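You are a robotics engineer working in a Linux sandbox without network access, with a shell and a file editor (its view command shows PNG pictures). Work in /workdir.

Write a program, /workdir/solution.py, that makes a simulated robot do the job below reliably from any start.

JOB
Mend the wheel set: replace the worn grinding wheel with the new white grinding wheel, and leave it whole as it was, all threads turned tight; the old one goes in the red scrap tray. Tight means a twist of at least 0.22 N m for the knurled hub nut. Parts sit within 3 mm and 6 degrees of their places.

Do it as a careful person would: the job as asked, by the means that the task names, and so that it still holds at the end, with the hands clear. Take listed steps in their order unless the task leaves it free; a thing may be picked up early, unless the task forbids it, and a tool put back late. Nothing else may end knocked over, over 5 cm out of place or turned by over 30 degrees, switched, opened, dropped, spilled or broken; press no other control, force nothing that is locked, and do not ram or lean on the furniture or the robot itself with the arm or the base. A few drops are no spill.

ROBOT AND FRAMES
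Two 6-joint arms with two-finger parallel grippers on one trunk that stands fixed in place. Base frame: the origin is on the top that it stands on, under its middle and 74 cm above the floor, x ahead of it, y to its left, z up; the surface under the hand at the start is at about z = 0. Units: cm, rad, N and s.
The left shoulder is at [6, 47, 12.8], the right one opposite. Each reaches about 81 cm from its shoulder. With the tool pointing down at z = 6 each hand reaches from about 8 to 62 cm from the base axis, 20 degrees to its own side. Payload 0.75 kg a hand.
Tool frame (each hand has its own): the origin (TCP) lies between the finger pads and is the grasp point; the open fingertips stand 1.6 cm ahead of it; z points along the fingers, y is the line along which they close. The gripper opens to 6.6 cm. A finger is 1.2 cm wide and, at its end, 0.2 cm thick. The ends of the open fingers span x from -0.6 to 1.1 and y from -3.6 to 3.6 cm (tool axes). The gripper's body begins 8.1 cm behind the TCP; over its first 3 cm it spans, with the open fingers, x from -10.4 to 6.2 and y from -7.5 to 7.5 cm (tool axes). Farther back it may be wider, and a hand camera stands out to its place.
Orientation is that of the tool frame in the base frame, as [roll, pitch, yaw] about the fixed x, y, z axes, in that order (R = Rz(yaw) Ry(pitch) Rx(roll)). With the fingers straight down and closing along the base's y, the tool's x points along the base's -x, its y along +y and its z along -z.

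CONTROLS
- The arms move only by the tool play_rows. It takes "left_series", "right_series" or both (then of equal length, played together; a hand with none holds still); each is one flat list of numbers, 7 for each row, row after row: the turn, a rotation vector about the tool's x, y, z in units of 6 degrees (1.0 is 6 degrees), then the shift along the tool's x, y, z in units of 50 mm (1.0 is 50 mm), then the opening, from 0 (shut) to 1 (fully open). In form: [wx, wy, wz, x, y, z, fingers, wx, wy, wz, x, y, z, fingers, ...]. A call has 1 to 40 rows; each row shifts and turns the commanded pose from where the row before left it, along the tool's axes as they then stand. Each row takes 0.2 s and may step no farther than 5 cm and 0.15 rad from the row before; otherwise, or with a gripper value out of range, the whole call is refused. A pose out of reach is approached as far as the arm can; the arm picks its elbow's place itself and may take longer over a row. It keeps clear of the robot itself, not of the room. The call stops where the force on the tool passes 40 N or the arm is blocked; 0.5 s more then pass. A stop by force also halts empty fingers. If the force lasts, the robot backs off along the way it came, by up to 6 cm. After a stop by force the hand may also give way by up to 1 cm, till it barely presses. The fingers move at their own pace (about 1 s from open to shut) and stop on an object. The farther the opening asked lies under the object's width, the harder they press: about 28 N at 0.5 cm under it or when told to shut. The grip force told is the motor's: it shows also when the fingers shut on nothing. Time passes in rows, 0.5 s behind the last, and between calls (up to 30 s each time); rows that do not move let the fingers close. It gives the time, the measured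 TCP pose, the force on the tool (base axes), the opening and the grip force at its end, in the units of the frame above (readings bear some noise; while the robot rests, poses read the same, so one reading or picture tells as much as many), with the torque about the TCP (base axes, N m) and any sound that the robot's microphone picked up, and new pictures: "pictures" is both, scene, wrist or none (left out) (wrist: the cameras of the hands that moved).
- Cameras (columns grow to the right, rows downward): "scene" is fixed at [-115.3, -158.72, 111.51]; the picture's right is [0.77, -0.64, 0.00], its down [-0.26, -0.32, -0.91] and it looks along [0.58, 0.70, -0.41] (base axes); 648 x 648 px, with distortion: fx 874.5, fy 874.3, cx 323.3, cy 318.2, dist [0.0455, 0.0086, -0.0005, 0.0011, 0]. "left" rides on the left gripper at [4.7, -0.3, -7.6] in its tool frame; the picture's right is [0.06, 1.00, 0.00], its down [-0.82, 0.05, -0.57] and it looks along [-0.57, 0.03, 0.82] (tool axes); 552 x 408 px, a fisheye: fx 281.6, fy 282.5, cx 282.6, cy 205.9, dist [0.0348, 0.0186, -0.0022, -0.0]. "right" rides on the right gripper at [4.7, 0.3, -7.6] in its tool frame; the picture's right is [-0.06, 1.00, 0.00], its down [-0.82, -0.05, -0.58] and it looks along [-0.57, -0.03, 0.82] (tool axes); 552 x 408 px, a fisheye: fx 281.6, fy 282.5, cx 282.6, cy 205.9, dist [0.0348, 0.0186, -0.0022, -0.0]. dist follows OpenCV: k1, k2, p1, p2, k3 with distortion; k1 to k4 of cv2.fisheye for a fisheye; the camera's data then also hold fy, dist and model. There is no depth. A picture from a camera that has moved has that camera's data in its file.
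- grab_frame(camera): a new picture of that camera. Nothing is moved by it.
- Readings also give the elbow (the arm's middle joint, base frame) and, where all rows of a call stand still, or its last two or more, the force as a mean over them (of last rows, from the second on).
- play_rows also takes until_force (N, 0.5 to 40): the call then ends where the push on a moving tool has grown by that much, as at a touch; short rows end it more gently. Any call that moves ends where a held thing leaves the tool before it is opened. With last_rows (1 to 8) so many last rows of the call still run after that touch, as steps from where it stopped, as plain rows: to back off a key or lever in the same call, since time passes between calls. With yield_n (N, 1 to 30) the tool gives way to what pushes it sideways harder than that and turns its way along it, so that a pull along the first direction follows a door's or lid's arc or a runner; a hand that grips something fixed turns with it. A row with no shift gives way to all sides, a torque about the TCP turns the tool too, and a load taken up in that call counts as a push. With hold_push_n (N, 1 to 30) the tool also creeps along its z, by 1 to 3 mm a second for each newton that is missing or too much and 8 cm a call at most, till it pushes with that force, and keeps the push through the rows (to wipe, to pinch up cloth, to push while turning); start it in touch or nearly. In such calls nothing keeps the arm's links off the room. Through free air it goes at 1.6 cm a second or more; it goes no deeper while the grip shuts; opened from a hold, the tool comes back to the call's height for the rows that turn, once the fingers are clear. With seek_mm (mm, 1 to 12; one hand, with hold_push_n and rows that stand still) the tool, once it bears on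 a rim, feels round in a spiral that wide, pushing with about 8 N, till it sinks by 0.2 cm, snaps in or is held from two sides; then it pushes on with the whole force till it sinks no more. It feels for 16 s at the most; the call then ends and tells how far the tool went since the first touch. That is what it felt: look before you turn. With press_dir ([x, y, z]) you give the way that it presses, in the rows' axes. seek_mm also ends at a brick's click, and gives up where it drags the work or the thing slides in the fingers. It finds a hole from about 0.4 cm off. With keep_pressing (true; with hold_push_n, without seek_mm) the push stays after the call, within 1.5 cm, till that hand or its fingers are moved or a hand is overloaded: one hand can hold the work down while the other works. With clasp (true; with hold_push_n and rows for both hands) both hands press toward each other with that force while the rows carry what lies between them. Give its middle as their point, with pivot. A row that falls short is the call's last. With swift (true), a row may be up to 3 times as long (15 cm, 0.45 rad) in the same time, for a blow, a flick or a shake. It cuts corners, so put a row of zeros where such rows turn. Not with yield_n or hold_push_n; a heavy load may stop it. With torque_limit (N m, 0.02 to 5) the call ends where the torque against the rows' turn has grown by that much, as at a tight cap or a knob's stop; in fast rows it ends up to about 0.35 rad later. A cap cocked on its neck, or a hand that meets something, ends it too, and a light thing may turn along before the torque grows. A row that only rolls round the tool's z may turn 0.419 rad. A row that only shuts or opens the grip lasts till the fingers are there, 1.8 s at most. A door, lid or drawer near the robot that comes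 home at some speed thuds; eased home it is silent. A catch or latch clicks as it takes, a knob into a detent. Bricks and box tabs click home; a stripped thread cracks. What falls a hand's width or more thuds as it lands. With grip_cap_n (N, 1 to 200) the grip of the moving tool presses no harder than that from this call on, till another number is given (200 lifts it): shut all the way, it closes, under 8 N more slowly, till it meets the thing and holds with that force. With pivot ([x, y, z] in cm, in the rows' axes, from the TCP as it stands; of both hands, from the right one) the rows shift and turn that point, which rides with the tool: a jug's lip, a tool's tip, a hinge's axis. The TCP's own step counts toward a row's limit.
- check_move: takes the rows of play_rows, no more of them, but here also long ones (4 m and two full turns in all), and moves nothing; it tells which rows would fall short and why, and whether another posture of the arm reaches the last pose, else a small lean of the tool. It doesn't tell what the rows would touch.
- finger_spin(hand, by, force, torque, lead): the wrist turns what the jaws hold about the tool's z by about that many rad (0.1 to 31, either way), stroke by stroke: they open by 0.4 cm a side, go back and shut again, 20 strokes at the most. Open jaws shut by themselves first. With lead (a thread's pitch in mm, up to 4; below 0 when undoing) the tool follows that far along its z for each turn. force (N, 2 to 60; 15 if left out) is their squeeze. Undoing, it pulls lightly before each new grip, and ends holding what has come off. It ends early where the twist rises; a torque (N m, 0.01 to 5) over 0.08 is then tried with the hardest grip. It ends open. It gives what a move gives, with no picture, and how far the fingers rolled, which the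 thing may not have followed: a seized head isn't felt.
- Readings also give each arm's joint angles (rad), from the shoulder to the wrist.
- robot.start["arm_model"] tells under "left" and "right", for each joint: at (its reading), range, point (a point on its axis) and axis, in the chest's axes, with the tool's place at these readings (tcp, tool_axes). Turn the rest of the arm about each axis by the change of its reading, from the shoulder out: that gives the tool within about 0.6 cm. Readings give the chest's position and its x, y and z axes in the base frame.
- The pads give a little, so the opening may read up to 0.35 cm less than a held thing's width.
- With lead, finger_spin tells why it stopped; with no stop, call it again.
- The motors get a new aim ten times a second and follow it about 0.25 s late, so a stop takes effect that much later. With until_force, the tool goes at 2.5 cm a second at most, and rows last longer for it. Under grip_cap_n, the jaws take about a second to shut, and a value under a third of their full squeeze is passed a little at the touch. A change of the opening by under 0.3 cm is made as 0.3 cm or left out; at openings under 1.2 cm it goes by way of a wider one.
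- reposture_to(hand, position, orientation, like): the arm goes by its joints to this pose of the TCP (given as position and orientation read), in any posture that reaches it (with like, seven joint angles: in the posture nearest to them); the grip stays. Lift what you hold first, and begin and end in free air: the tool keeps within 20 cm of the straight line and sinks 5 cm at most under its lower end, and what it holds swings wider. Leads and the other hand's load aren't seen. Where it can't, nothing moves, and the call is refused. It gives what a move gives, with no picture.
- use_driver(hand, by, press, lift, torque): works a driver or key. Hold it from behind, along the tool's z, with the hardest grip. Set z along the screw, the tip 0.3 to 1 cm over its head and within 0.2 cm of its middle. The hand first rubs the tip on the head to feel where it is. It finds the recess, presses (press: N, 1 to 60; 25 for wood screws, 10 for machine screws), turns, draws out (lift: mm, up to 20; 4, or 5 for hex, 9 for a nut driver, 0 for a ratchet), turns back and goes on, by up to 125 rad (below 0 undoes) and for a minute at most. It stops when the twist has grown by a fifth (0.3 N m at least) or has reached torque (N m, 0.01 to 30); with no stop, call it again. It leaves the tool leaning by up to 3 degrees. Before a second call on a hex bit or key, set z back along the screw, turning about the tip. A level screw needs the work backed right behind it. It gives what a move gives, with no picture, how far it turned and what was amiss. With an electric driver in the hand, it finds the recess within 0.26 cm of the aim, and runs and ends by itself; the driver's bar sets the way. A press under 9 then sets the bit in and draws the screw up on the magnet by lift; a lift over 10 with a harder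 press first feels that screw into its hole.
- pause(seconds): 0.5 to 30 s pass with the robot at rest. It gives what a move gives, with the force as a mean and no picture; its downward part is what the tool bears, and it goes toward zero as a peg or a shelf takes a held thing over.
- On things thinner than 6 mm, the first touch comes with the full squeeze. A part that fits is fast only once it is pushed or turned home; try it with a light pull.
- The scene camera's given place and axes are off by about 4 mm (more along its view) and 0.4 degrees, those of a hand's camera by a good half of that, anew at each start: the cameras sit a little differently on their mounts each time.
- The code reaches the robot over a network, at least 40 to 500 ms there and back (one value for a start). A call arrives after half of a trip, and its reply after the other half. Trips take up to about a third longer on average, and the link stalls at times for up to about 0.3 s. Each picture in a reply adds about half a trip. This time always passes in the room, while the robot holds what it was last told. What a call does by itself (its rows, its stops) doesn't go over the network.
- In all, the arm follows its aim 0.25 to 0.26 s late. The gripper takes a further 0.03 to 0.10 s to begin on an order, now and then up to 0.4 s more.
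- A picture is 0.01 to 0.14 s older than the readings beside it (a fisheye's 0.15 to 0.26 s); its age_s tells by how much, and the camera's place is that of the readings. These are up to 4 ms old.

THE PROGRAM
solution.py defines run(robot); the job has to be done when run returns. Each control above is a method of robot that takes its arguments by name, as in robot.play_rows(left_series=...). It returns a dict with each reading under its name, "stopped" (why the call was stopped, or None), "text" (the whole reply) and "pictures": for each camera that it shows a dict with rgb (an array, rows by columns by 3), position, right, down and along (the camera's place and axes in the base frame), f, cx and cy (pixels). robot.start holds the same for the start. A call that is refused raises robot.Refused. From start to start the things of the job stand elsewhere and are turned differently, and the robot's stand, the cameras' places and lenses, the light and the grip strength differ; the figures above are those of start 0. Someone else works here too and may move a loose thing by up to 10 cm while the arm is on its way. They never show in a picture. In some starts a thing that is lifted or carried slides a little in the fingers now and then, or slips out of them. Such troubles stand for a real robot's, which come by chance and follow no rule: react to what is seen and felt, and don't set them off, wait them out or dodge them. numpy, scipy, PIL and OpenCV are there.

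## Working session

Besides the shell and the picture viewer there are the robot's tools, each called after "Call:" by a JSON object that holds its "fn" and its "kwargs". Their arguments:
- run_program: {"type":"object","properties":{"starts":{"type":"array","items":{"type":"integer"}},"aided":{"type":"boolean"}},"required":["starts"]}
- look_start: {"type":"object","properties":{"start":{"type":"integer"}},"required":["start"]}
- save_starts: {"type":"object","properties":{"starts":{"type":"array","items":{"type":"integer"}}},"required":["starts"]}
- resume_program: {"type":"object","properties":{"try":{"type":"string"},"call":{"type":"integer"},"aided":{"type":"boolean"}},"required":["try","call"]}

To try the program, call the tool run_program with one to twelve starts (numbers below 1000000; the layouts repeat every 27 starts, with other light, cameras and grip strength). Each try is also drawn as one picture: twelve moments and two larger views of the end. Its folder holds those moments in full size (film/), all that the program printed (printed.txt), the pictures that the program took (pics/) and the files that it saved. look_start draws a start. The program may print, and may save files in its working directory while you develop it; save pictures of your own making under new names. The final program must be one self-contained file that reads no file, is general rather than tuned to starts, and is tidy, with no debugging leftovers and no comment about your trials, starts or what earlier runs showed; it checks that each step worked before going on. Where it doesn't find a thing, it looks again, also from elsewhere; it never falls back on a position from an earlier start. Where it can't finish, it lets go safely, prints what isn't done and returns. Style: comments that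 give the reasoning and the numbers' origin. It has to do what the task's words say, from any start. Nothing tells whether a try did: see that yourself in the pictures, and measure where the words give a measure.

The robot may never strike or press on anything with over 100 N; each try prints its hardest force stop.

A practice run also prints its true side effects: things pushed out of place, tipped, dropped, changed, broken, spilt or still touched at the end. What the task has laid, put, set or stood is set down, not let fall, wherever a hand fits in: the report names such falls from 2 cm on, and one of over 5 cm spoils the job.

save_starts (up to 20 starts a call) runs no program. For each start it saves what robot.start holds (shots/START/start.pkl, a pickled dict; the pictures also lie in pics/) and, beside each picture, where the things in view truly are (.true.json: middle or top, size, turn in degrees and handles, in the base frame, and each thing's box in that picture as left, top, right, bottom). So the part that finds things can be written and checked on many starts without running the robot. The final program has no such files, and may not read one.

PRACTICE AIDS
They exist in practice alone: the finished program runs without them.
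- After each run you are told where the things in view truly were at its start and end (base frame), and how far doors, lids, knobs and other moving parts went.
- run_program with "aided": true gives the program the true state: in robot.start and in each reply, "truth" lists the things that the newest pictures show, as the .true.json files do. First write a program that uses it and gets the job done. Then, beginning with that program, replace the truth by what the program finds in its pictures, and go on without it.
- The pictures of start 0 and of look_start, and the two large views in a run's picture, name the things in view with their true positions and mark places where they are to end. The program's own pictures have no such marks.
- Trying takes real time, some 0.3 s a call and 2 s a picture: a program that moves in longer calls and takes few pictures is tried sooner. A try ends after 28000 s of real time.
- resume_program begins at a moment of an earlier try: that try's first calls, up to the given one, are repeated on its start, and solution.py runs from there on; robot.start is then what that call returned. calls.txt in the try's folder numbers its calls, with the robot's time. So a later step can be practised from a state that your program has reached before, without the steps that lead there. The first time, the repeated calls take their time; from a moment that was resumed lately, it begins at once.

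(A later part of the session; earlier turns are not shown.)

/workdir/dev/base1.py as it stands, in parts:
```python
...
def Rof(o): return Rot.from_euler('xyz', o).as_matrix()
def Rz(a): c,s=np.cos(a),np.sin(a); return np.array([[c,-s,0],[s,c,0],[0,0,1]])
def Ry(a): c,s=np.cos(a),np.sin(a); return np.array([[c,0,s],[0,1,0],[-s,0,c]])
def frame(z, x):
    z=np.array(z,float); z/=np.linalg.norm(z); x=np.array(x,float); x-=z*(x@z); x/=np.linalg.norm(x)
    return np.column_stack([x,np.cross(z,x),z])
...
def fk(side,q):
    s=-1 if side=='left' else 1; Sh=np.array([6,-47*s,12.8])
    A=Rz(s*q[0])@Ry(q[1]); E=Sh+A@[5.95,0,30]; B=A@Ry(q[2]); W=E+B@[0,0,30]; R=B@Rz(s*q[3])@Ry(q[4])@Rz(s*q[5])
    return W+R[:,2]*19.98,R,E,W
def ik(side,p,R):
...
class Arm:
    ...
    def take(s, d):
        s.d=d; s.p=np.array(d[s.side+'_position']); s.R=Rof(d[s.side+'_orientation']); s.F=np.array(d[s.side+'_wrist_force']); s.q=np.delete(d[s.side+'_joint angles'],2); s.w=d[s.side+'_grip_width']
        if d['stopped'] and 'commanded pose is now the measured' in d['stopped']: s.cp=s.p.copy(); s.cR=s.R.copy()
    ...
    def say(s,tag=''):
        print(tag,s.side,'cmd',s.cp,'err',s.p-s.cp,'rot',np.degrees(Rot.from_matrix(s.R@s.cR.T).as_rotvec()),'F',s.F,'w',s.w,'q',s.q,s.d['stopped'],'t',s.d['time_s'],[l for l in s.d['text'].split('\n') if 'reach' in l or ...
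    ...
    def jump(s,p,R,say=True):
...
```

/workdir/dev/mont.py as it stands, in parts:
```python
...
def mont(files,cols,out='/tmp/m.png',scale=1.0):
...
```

View /tmp/m.png

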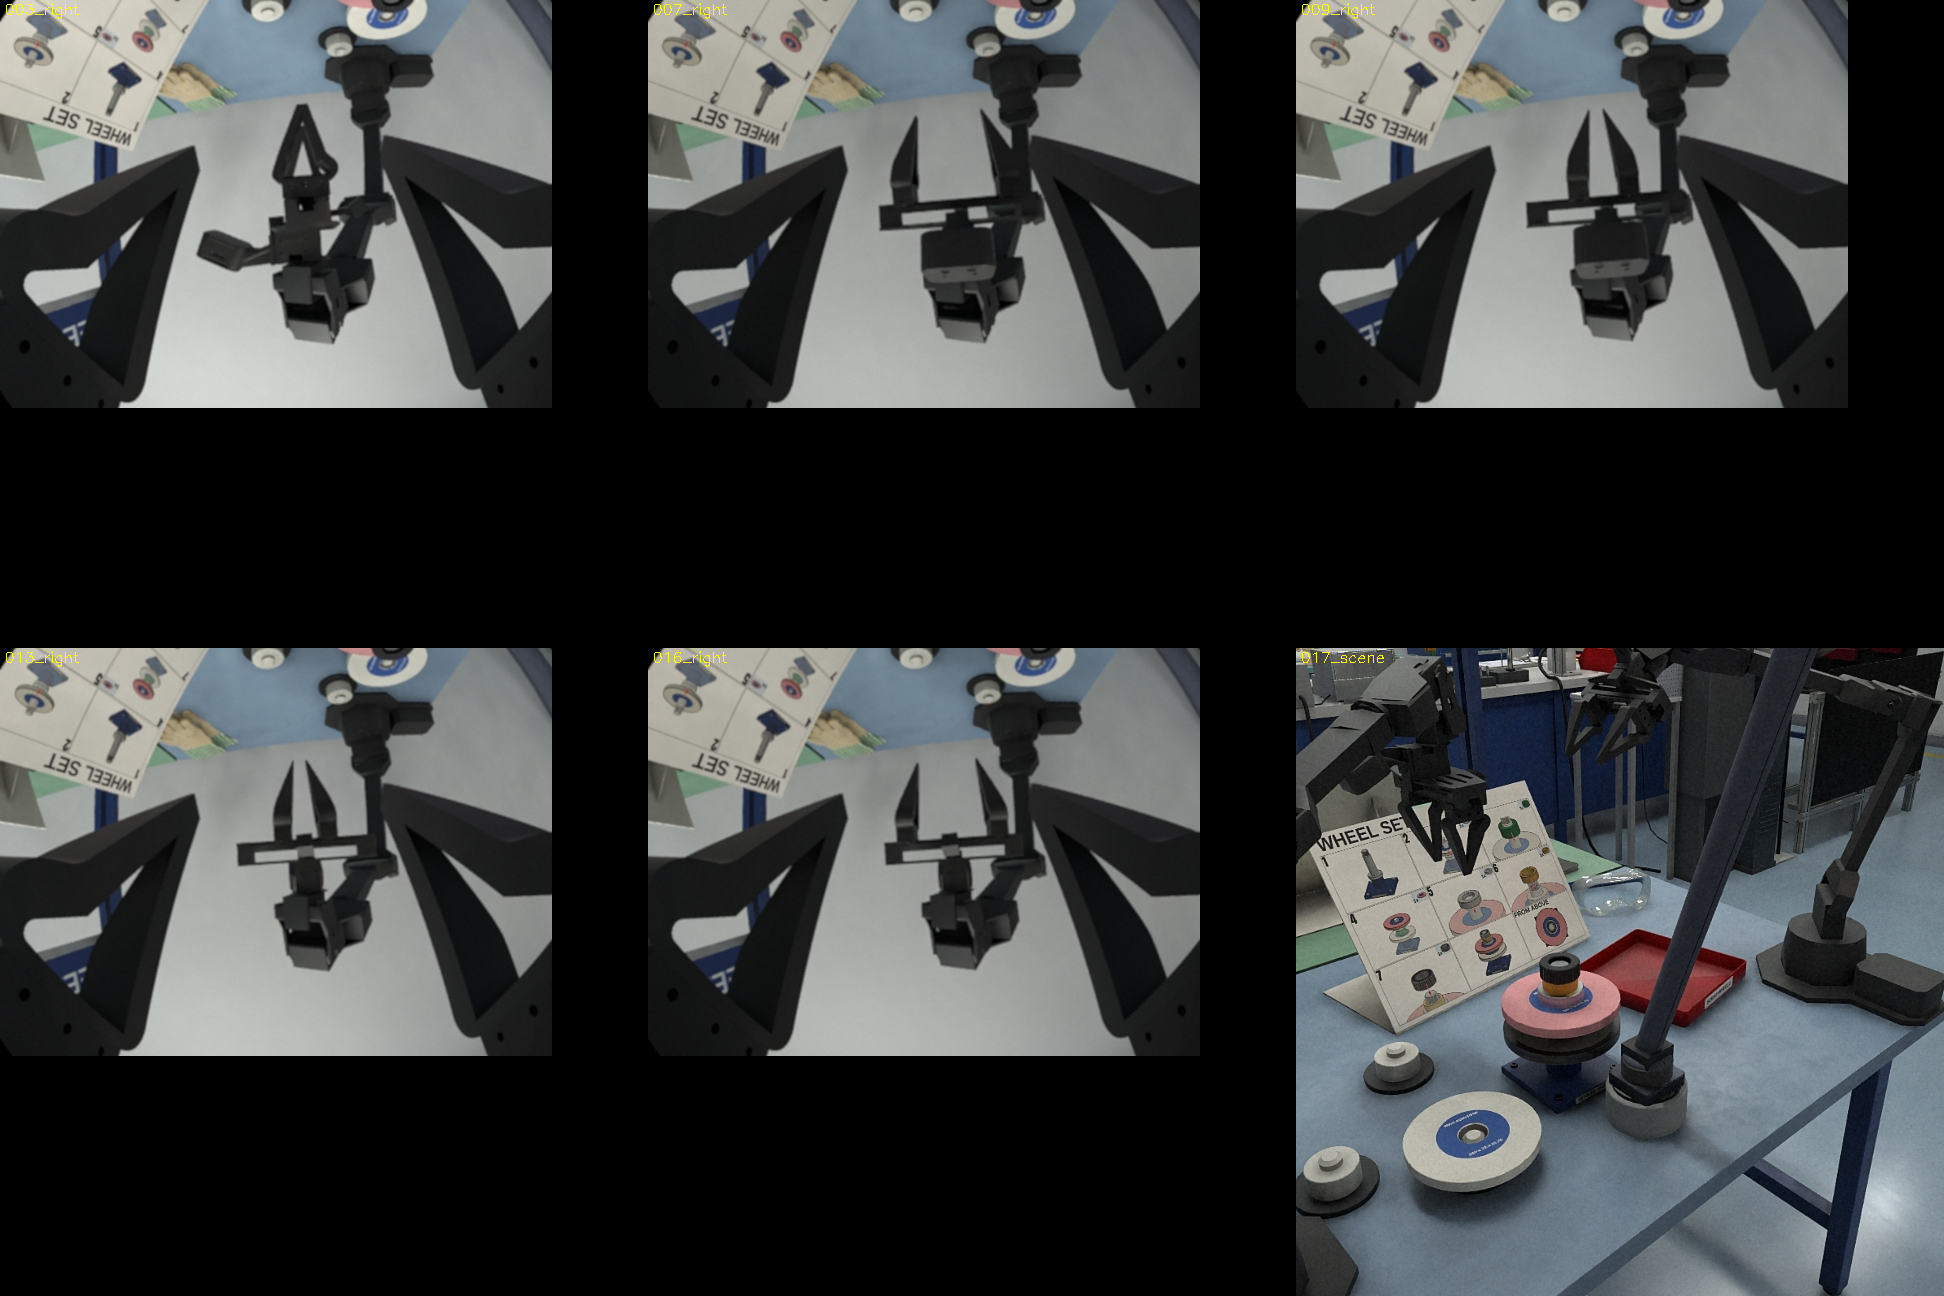

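```bash
cd /workdir; cat > dev/cam0.py <<'EOF'
import numpy as np, cv2
def project(pic,P,pos=None,Rc=None):
    Rc=np.column_stack([pic['right'],pic['down'],pic['along']]) if Rc is None else Rc
    pos=pic['position'] if pos is None else pos
    X=(np.asarray(P,float)-pos)@Rc; k=pic['dist']
    if pic['model']=='fisheye':
        r=np.hypot(X[...,0],X[...,1])+1e-9; t=np.arctan2(r,X[...,2]); t2=t*t
        s=t*(1+t2*(k[0]+t2*(k[1]+t2*(k[2]+t2*k[3]))))/r; x,y=X[...,0]*s,X[...,1]*s
    else:
        a,b=X[...,0]/X[...,2],X[...,1]/X[...,2]; r2=a*a+b*b; s=1+r2*(k[0]+r2*(k[1]+r2*k[4]))
        x=a*s+2*k[2]*a*b+k[3]*(r2+2*a*a); y=b*s+k[2]*(r2+2*b*b)+2*k[3]*a*b
    return np.stack([pic['cx']+pic['f']*x,pic['cy']+pic['fy']*y],-1)
EOF
python3 - <<'EOF'
import sys; sys.path.insert(0,'dev')
from cam0 import *; import pickle
log=pickle.load(open('runs/005_start4/log.pkl','rb')); out=[]
for i,y in((0,6),(1,6),(3,10),(4,10)):
    pic=log[i]['pictures']['right']; k=16
    X,Z=np.meshgrid(np.arange(11,39,1/k),np.arange(56,26,-1/k))
    uv=project(pic,np.stack([X,X*0+y,Z],-1)).astype(np.float32)
    im=cv2.remap(pic['rgb'][:,:,::-1],uv[...,0],uv[...,1],cv2.INTER_CUBIC); im=(255*(im/255.)**0.6).astype(np.uint8)
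    for a in range(0,28,2): im[:,a*k]=(0,255,255) if a==14 else (0,160,0)
    for a in range(0,30,2): im[a*k]=(0,255,255) if a==26 else (0,160,0)
    out.append(im)
cv2.imwrite('/tmp/m.png',np.hstack(out))
EOF
```

```text
(no output)
```

View /tmp/m.png

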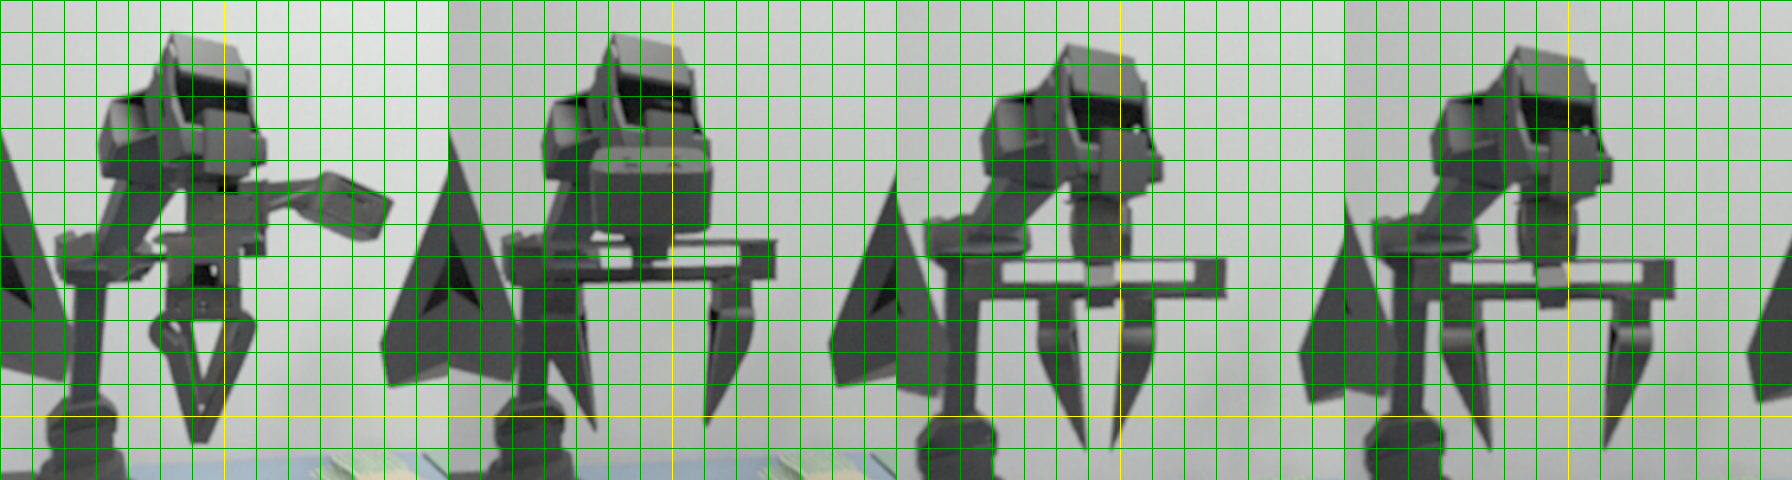

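```bash
cd /workdir; python3 - <<'EOF'
import sys; sys.path.insert(0,'dev')
from cam0 import *; import pickle
out=[]
for s in (6,15,22):
    pic=pickle.load(open(f'shots/{s}/start.pkl','rb'))['pictures']['scene']; k=4
    if s==6:
        X,Y=np.meshgrid(np.arange(-50,90,1/k),np.arange(80,-80,-1/k)); P=np.stack([X,Y,X*0],-1)
    elif s==15:
        X,Z=np.meshgrid(np.arange(-50,90,1/k),np.arange(100,-60,-1/k)); P=np.stack([X,X*0,Z],-1)
    else:
        X,Y=np.meshgrid(np.arange(-70,70,1/k),np.arange(80,-80,-1/k)); P=np.stack([X,Y,X*0],-1)
    uv=project(pic,P).astype(np.float32)
    im=cv2.remap(pic['rgb'][:,:,::-1],uv[...,0],uv[...,1],cv2.INTER_CUBIC); im=(255*(im/255.)**0.7).astype(np.uint8)
    for a in range(0,140,10): im[::3,a*k]=(0,255,255) if a==(70 if s==22 else 50) else (0,160,0)
    for a in range(0,160,10): im[a*k,::3]=(0,255,255) if a==(100 if s==15 else 80) else (0,160,0)
    out.append(im)
cv2.imwrite('/tmp/m.png',np.hstack(out))
EOF
```

```text
(no output)
```

View /tmp/m.png

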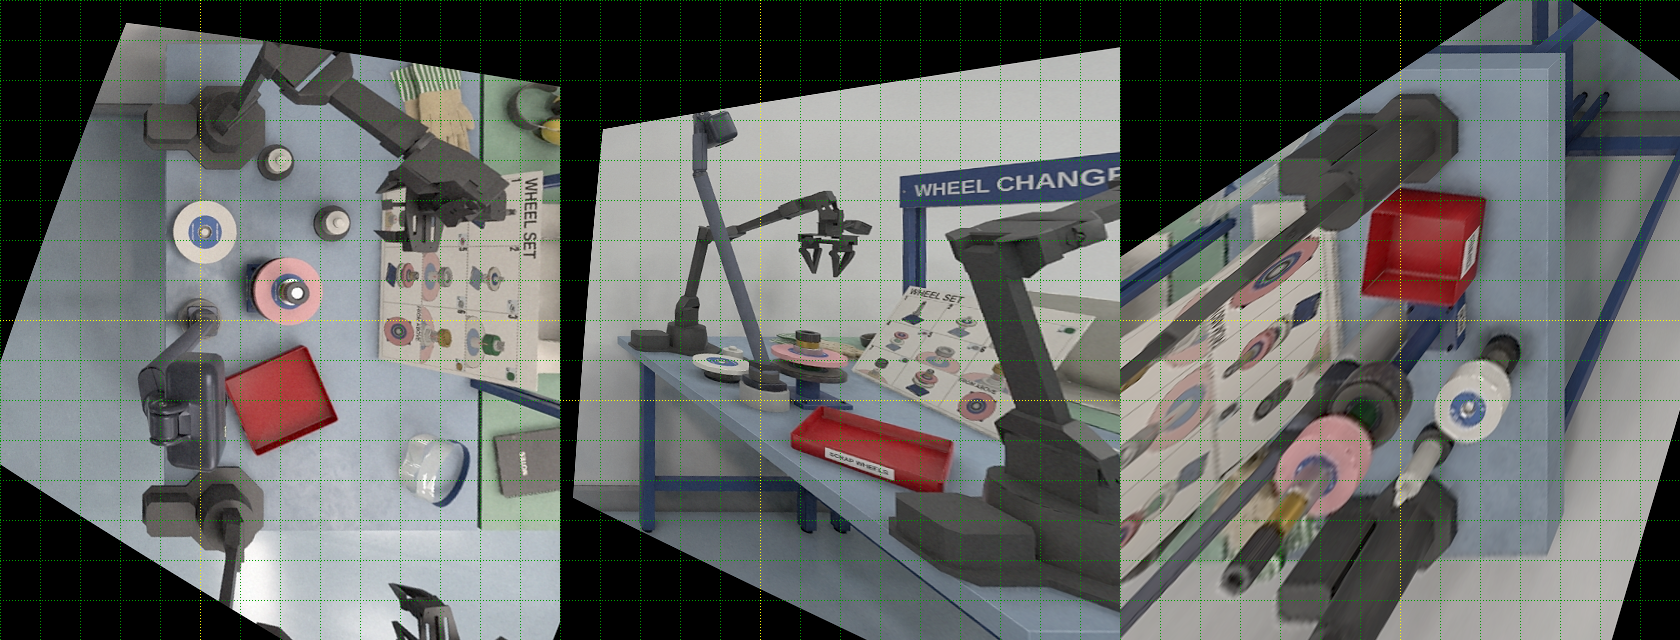

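```bash
cd /workdir; cat > dev/coll0.py <<'EOF'
def hand_pts(gap):
    h=gap/2; P=[]
    for s in(-1,1):
        P+=[(.25,s*(h+.2),1.2,.5),(.2,s*(h+.7),-.4,.9),(.9,s*(h+1.2),-2.5,1.1),(-.9,s*(h+1.2),-2.5,1.1),(2,s*(h+1.6),-5,1.3),(-2,s*(h+1.6),-5,1.3),(1.2,s*(h+1.6),-7,1.3),(-1.2,s*(h+1.6),-7,1.3)]
        P+=[(x,s*y,z,0.3) for x in(-2,2) for y in(2.5,5,7.2) for z in(-8.4,-10.3)]
    P+=[(4.7,0,-8.5,1.8),(0,0,-12.5,3),(0,0,-16,3.3),(-5,0,-13,2),(-8.3,0,-13,2.9)]
    return np.array(P,float)
def body(side,q,gap=6.6):
    p,R,E,W=fk(side,q); H=hand_pts(gap); s=-1 if side=='left' else 1
    Sh=np.array([6,-47*s,12.8]); up=Rz(s*q[0])@Ry(q[1])[:,2]
    A=[np.r_[Sh+up*t,3.0] for t in(12,18,24,30)]+[np.r_[E+(W-E)*t,3.6 if t in(0,1) else 3.1] for t in(0,.2,.4,.6,.8,1)]
    return np.vstack([np.column_stack([H[:,:3]@R.T+p,H[:,3]]),A]),len(H)
def sd_cyl(P,x,y,r,z0,z1):
    a=np.hypot(P[:,0]-x,P[:,1]-y)-r; b=np.maximum(z0-P[:,2],P[:,2]-z1)
    return np.hypot(np.maximum(a,0),np.maximum(b,0))+np.minimum(np.maximum(a,b),0)
def sd_box(P,c,size,yaw):
    d=np.abs((P[:,:3]-c)@Rz(yaw))-np.array(size)/2
    return np.linalg.norm(np.maximum(d,0),axis=1)+np.minimum(d.max(1),0)
def sd_seg(P,a,b,r):
    a=np.array(a,float); v=np.array(b)-a; t=np.clip((P[:,:3]-a)@v/(v@v),0,1)
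    return np.linalg.norm(P[:,:3]-a-t[:,None]*v,axis=1)-r
def clearance(side,q,things,other=None,gap=6.6):
    B,n=body(side,q,gap); D=[B[:,2],61-np.abs(B[:,1]),sd_cyl(B,0,0,5,0,12),sd_seg(B,(0,0,8),(-15,0,56),2.5),sd_seg(B,(-15,0,56),(-12,0,70),6)]
    for t in things:
        if 'centre' not in t: continue
        c=np.array(t['centre']); z0,z1=t['foot_top_z']
        D.append(sd_box(B,c,t['size'],np.radians(t['yaw'])) if t['size'][0]!=t['size'][1] else sd_cyl(B,c[0],c[1],t['size'][0]/2,0,z1))
    d=(np.min(D,0)-B[:,3]).min(); H=B[:n]; s=-1 if side=='left' else 1
    d=min(d,(sd_cyl(H,6,-47*s,7,0,16)-H[:,3]).min())
    for A in [B[n:n+8]]+([other] if other is not None else []):
        d=min(d,(np.linalg.norm(H[:,None,:3]-A[None,:,:3],axis=2)-H[:,None,3]-A[None,:,3]).min())
    return d
EOF
cat dev/base1.py dev/coll0.py > solution.py; cat >> solution.py <<'EOF'
def run(robot):
    arms={s:Arm(robot,s) for s in('left','right')}; log=[robot.start]; things={}
    def note(d):
        for t in d.get('truth',[]): things[(t['name'],tuple(t.get('centre',[0])))]=t
    note(robot.start)
    S=np.array([t for t in things.values() if t['name']=='pink grinding wheel'][0]['centre'])
    sg=1 if [t for t in things.values() if t['name']=='pink grinding wheel'][0]['yaw']<0 else -1
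    extra=[dict(centre=[S[0]+sg*36,0,13],size=[22,70,27],yaw=0,foot_top_z=[0,27])]
    rng=np.random.default_rng(int(abs(robot.start['left_position'][0])*100))
    down=frame([0,0,-1],[-1,0,0])
    arms['right'].jump([30,-47,32.6],down)
    for side in('left','right'):
        A=arms[side]; pic=robot.start['pictures'][side]; R0=Rof(robot.start[side+'_orientation']); p0=np.array(robot.start[side+'_position'])
        Rc=R0.T@np.column_stack([pic['right'],pic['down'],pic['along']]); pc=R0.T@(pic['position']-p0)
        n=0; hist=[A.q.copy()]
        for it in range(20000):
            az=rng.uniform(-np.pi,np.pi); el=rng.uniform(0.05,1.5); dist=rng.uniform(20,36)
            u=np.array([np.cos(az)*np.cos(el),np.sin(az)*np.cos(el),np.sin(el)]); c=S+u*dist
            F=frame(-u,rng.normal(size=3))@Rot.from_rotvec([-0.25,0,0]).as_matrix()
            R=F@Rc.T; p=c-R@pc; qs=ik(side,p,R)
            if not qs or R[2,2]>0.1: continue
            q=min(qs,key=lambda q:np.abs(q-A.q).sum())
            if abs(q[4])<0.25 or np.abs(q-A.q)[3:].max()>2.6: continue
            T=list(things.values())+extra
            if clearance(side,q,T)<4 or min(clearance(side,A.q+(q-A.q)*t,T) for t in np.linspace(0.1,1,14))<3.0: continue
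            d=A.jump(p,R,say=False)
            if d is None: continue
            if d['stopped']: A.say()
            d=robot.pause(seconds=0.5); A.take(d)
            e=robot.grab_frame(camera=side); note(e); d['pictures']=e['pictures']; d['q_cmd']=q; log.append(d); n+=1; hist.append(q)
            if n>=26: break
        print(side,n,it)
        for k in range(len(hist)):
            if min(clearance(side,A.q+(hist[k]-A.q)*t,T) for t in np.linspace(0.1,1,14))>2.5:
                p,R,_,_=fk(side,hist[k]); A.jump(p,R)
                if k==0: break
        A.jump([30,47 if side=='left' else -47,32.6],down)
    pickle.dump((log,list(things.values())),open('log.pkl','wb'))
EOF
```

```text
(no output)
```

Call:
{"fn": "run_program", "kwargs": {"starts": [4,9], "aided": true}}

```text
start 4: the program ran to its end; ended at 220 s after 186 calls; force stops 0; side effects: none; picture: runs/006_start4/film.png
truly, at the start (base frame, cm): white grinding wheel middle [6.4, 20.6, 4.1], turned -95.0 degrees; pink grinding wheel middle [13.0, 2.5, 11.4], turned -90.0 degrees; steel flange middle [13.0, 2.5, 12.8], turned -90.0 degrees; brass thrust collar middle [13.0, 2.5, 14.4], turned -90.0 degrees; knurled hub nut middle [13.0, 2.5, 16.2], turned -90.0 degrees; worn grinding wheel middle [13.0, 2.5, 7.6], turned -90.0 degrees; scrap top [22.2, -24.9, 0.4], turned -78.0 degrees; leaflet middle [48.9, -5.3, 13.3], turned -83.0 degrees; wheel rest middle [28.0, 18.5, 2.3], turned -90.0 degrees; red scrap tray middle [22.2, -24.9, 1.5], turned -78.0 degrees; wheel rest middle [6.4, 20.6, 2.3], turned -120.0 degrees; wheel rest middle [14.0, 33.5, 2.3], turned -90.0 degrees
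truly, at the end (base frame, cm): white grinding wheel middle [6.4, 20.6, 4.1], turned -95.0 degrees; pink grinding wheel middle [13.0, 2.5, 11.4], turned -90.0 degrees; steel flange middle [13.0, 2.5, 12.8], turned -90.0 degrees; brass thrust collar middle [13.0, 2.5, 14.4], turned -90.0 degrees; knurled hub nut middle [13.0, 2.5, 16.2], turned -90.0 degrees; worn grinding wheel middle [13.0, 2.5, 7.6], turned -90.0 degrees; scrap top [22.2, -24.9, 0.4], turned -78.0 degrees; safety goggles middle [53.0, -41.5, 3.7], turned -110.0 degrees; wheel rest middle [14.0, 33.5, 2.3], turned -90.0 degrees; work gloves middle [53.3, 45.3, 1.3], turned -78.0 degrees; red scrap tray middle [22.2, -24.9, 1.5], turned -78.0 degrees; wheel rest middle [28.0, 18.5, 2.3], turned -90.0 degrees
8 -0.11  1.82  0.48  1.04  1.91] None t 104.5 []
jump want [ 1.9  -0.17  1.95  2.29 -1.17  1.95] left cmd [ 7.58  9.26 23.42] err [-0.03 -0.33 -0.98] rot [ 1.42 -0.48 -0.03] F [-0.7 -7.  -0.5] w 6.61 q [ 1.9  -0.14  1.96  2.29 -1.17  1.95] None t 107.7 []
jump want [ 0.68 -0.34  2.07  0.99  1.37  0.76] left cmd [17.14 17.04 27.14] err [ 0.19 -0.25 -0.68] rot [0.9  1.04 0.06] F [ 4.  -5.6  1.5] w 6.61 q [ 0.68 -0.32  2.07  0.99  1.36  0.76] None t 111.3 []
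jump want [1.23 0.19 1.25 0.34 1.64 1.18] left cmd [13.81  4.91 26.18] err [ 0.12  0.19 -0.52] rot [0.51 0.41 0.1 ] F [-3.4  9.6 -6. ] w 6.61 q [1.23 0.19 1.27 0.34 1.64 1.17] None t 113.0 []
jump want [ 1.2  -0.24  1.65  0.31  1.19  2.66] left cmd [14.75  9.21 31.5 ] err [ 0.04 -0.39 -1.12] rot [ 1.91  0.41 -0.54] F [ 3.  -9.3  5.1] w 6.61 q [ 1.2  -0.21  1.65  0.3   1.2   2.65] None t 114.8 []
jump want [1.45 0.19 1.19 0.06 1.61 1.77] left cmd [ 9.94  3.39 27.19] err [ 0.12  0.17 -0.53] rot [0.9  0.4  0.48] F [-0.6 10.3 -6.7] w 6.61 q [1.45 0.19 1.21 0.07 1.61 1.77] None t 116.2 []
jump want [ 1.17 -0.22  1.75  0.41  1.13  2.23] left cmd [14.22  8.82 28.53] err [ 0.13 -0.36 -1.15] rot [ 2.09  0.17 -0.4 ] F [ 3.3 -7.5  3.1] w 6.61 q [ 1.18 -0.19  1.74  0.4   1.14  2.23] None t 117.6 []
jump want [ 1.23  0.37  1.11  0.26  1.8  -0.29] left cmd [15.91  4.39 22.33] err [ 0.07  0.15 -0.56] rot [0.83 0.24 0.35] F [-4.3 11.6 -4.6] w 6.61 q [ 1.23  0.37  1.13  0.26  1.79 -0.29] None t 120.2 []
jump want [ 1.17  0.2   1.26  0.22  1.65 -1.33] left cmd [18.56  6.5  24.92] err [ 0.09 -0.44 -1.62] rot [ 2.1   0.75 -0.06] F [  4.4 -11.7   5. ] w 6.61 q [ 1.17  0.24  1.25  0.22  1.66 -1.33] None t 121.7 []
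jump want [1.43 0.46 0.9  0.04 1.94 0.61] left cmd [11.68  2.52 23.68] err [ 0.07  0.1  -0.55] rot [ 0.85  0.11 -0.28] F [-2.2 14.7 -7. ] w 6.61 q [1.43 0.46 0.91 0.04 1.94 0.6 ] None t 123.8 []
jump want [-0.   -0.34  1.59  0.    1.89  0.  ] left cmd [30.  47.  32.6] err [ 0.46 -0.08 -0.46] rot [ 0.09  1.43 -0.02] F [ 6.6 -0.2  6.1] w 6.61 q [ 0.01 -0.32  1.59 -0.    1.9   0.  ] None t 126.2 []
right 26 354
jump want [ 0.   -0.32  1.59  0.    1.9   0.  ] right cmd [ 30.36 -46.84  32.1 ] err [ 0.51  0.15 -0.51] rot [ 0.1   0.89 -0.13] F [7.5 1.1 4.3] w 6.61 q [ 0.01 -0.3   1.59  0.    1.89  0.01] None t 218.8 []
jump want [ 0.   -0.34  1.59  0.    1.89  0.  ] right cmd [ 30.  -47.   32.6] err [ 0.4   0.09 -0.52] rot [ 0.09  1.2  -0.21] F [ 8.  -0.7  6.5] w 6.61 q [ 0.   -0.32  1.59  0.    1.9   0.01] None t 219.6 []

start 9: the program ran to its end; ended at 211 s after 161 calls; force stops 0; side effects: none; picture: runs/006_start9/film.png
truly, at the start (base frame, cm): white grinding wheel middle [2.1, 17.8, 4.1], turned -65.0 degrees; green wheel spacer middle [18.0, 2.5, 9.5], turned -90.0 degrees; pink grinding wheel middle [18.0, 2.5, 11.4], turned -90.0 degrees; steel flange middle [18.0, 2.5, 12.8], turned -90.0 degrees; brass thrust collar middle [18.0, 2.5, 14.4], turned -90.0 degrees; knurled hub nut middle [18.0, 2.5, 16.2], turned -90.0 degrees; worn grinding wheel middle [18.0, 2.5, 7.6], turned -90.0 degrees; scrap top [20.5, -19.2, 0.4], turned -91.0 degrees; wheel rest middle [33.0, 18.5, 2.3], turned -90.0 degrees; red scrap tray middle [20.5, -19.2, 1.5], turned -91.0 degrees; leaflet middle [52.1, -5.4, 13.3], turned -85.0 degrees; wheel rest middle [19.0, 33.5, 2.3], turned -90.0 degrees; wheel rest middle [2.1, 17.8, 2.3], turned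 -90.0 degrees
truly, at the end (base frame, cm): white grinding wheel middle [2.1, 17.8, 4.1], turned -65.0 degrees; green wheel spacer middle [18.0, 2.5, 9.5], turned -90.0 degrees; pink grinding wheel middle [18.0, 2.5, 11.4], turned -90.0 degrees; steel flange middle [18.0, 2.5, 12.8], turned -90.0 degrees; brass thrust collar middle [18.0, 2.5, 14.4], turned -90.0 degrees; knurled hub nut middle [18.0, 2.5, 16.2], turned -90.0 degrees; worn grinding wheel middle [18.0, 2.5, 7.6], turned -90.0 degrees; scrap top [20.5, -19.2, 0.4], turned -91.0 degrees; wheel rest middle [19.0, 33.5, 2.3], turned -90.0 degrees; safety goggles middle [58.0, -41.5, 3.7], turned -110.0 degrees; wheel rest middle [33.0, 18.5, 2.3], turned -90.0 degrees; work gloves middle [58.2, 45.3, 1.3], turned -78.0 degrees; red scrap tray middle [20.5, -19.2, 1.5], turned -91.0 degrees
jump want [ 0.   -0.34  1.59  0.    1.89  0.  ] right cmd [ 30.  -47.   32.6] err [ 0.41  0.09 -0.48] rot [-0.09  1.32 -0.2 ] F [7.6 0.7 7.6] w 6.6 q [ 0.01 -0.32  1.59 -0.    1.9   0.01] None t 2.0 []
left 26 333
jump want [1.04 0.18 1.01 0.   1.96 1.04] left cmd [25.74 13.38 32.25] err [ 0.24 -0.69 -1.45] rot [1.54 1.1  0.12] F [  6.4 -11.    8.1] w 6.6 q [1.04 0.22 1.02 0.   1.95 1.04] None t 103.2 []
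jump want [-0.   -0.34  1.59  0.    1.89  0.  ] left cmd [30.  47.  32.6] err [ 0.45 -0.1  -0.51] rot [0.09 1.72 0.09] F [ 7.4 -0.2  6.5] w 6.6 q [ 0.01 -0.31  1.58 -0.    1.9   0.01] None t 105.3 []
right 26 316
jump want [ 0.   -0.32  1.59 -0.    1.9   0.01] right cmd [ 30.44 -46.92  32.09] err [ 0.53  0.12 -0.58] rot [-0.09  1.12  0.36] F [7.6 0.5 4.8] w 6.6 q [ 0.01 -0.29  1.59 -0.    1.89  0.01] None t 209.6 []
jump want [ 0.   -0.34  1.59  0.    1.89  0.  ] right cmd [ 30.  -47.   32.6] err [ 0.48  0.02 -0.61] rot [-0.09  1.43 -0.09] F [6.1 1.  4.1] w 6.6 q [ 0.   -0.32  1.59 -0.    1.89  0.  ] None t 210.6 []
```

```bash
cd /workdir; cat > /tmp/ov.py <<'EOF'
import sys; sys.path.insert(0,'dev')
from cam0 import *; from mont import mont; import pickle
log,things=pickle.load(open(sys.argv[1]+'/log.pkl','rb')); out=[]
a=np.linspace(0,6.283,90)
for i in map(int,sys.argv[2:]):
    pic=list(log[i]['pictures'].values())[0]; im=pic['rgb'][:,:,::-1].copy()
    for t in things:
        if 'centre' in t and t['size'][0]==t['size'][1]:
            c=t['centre']; r=t['size'][0]/2; z=t['foot_top_z'][1] if t['name']!='wheel rest' else 0
            for u,v in project(pic,np.stack([c[0]+r*np.cos(a),c[1]+r*np.sin(a),a*0+z],-1)):
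                if 0<=u<551 and 0<=v<407: im[int(v+.5),int(u+.5)]=(0,255,0)
    out.append(im)
mont(out,3)
EOF
python3 /tmp/ov.py runs/006_start9 1 5 9 30 36 42; grep -c refused runs/006*/printed.txt; grep -h -E "refused|stopped" runs/006*/printed.txt | cut -c1-250
```

```text
runs/006_start4/printed.txt:0
runs/006_start9/printed.txt:0
```

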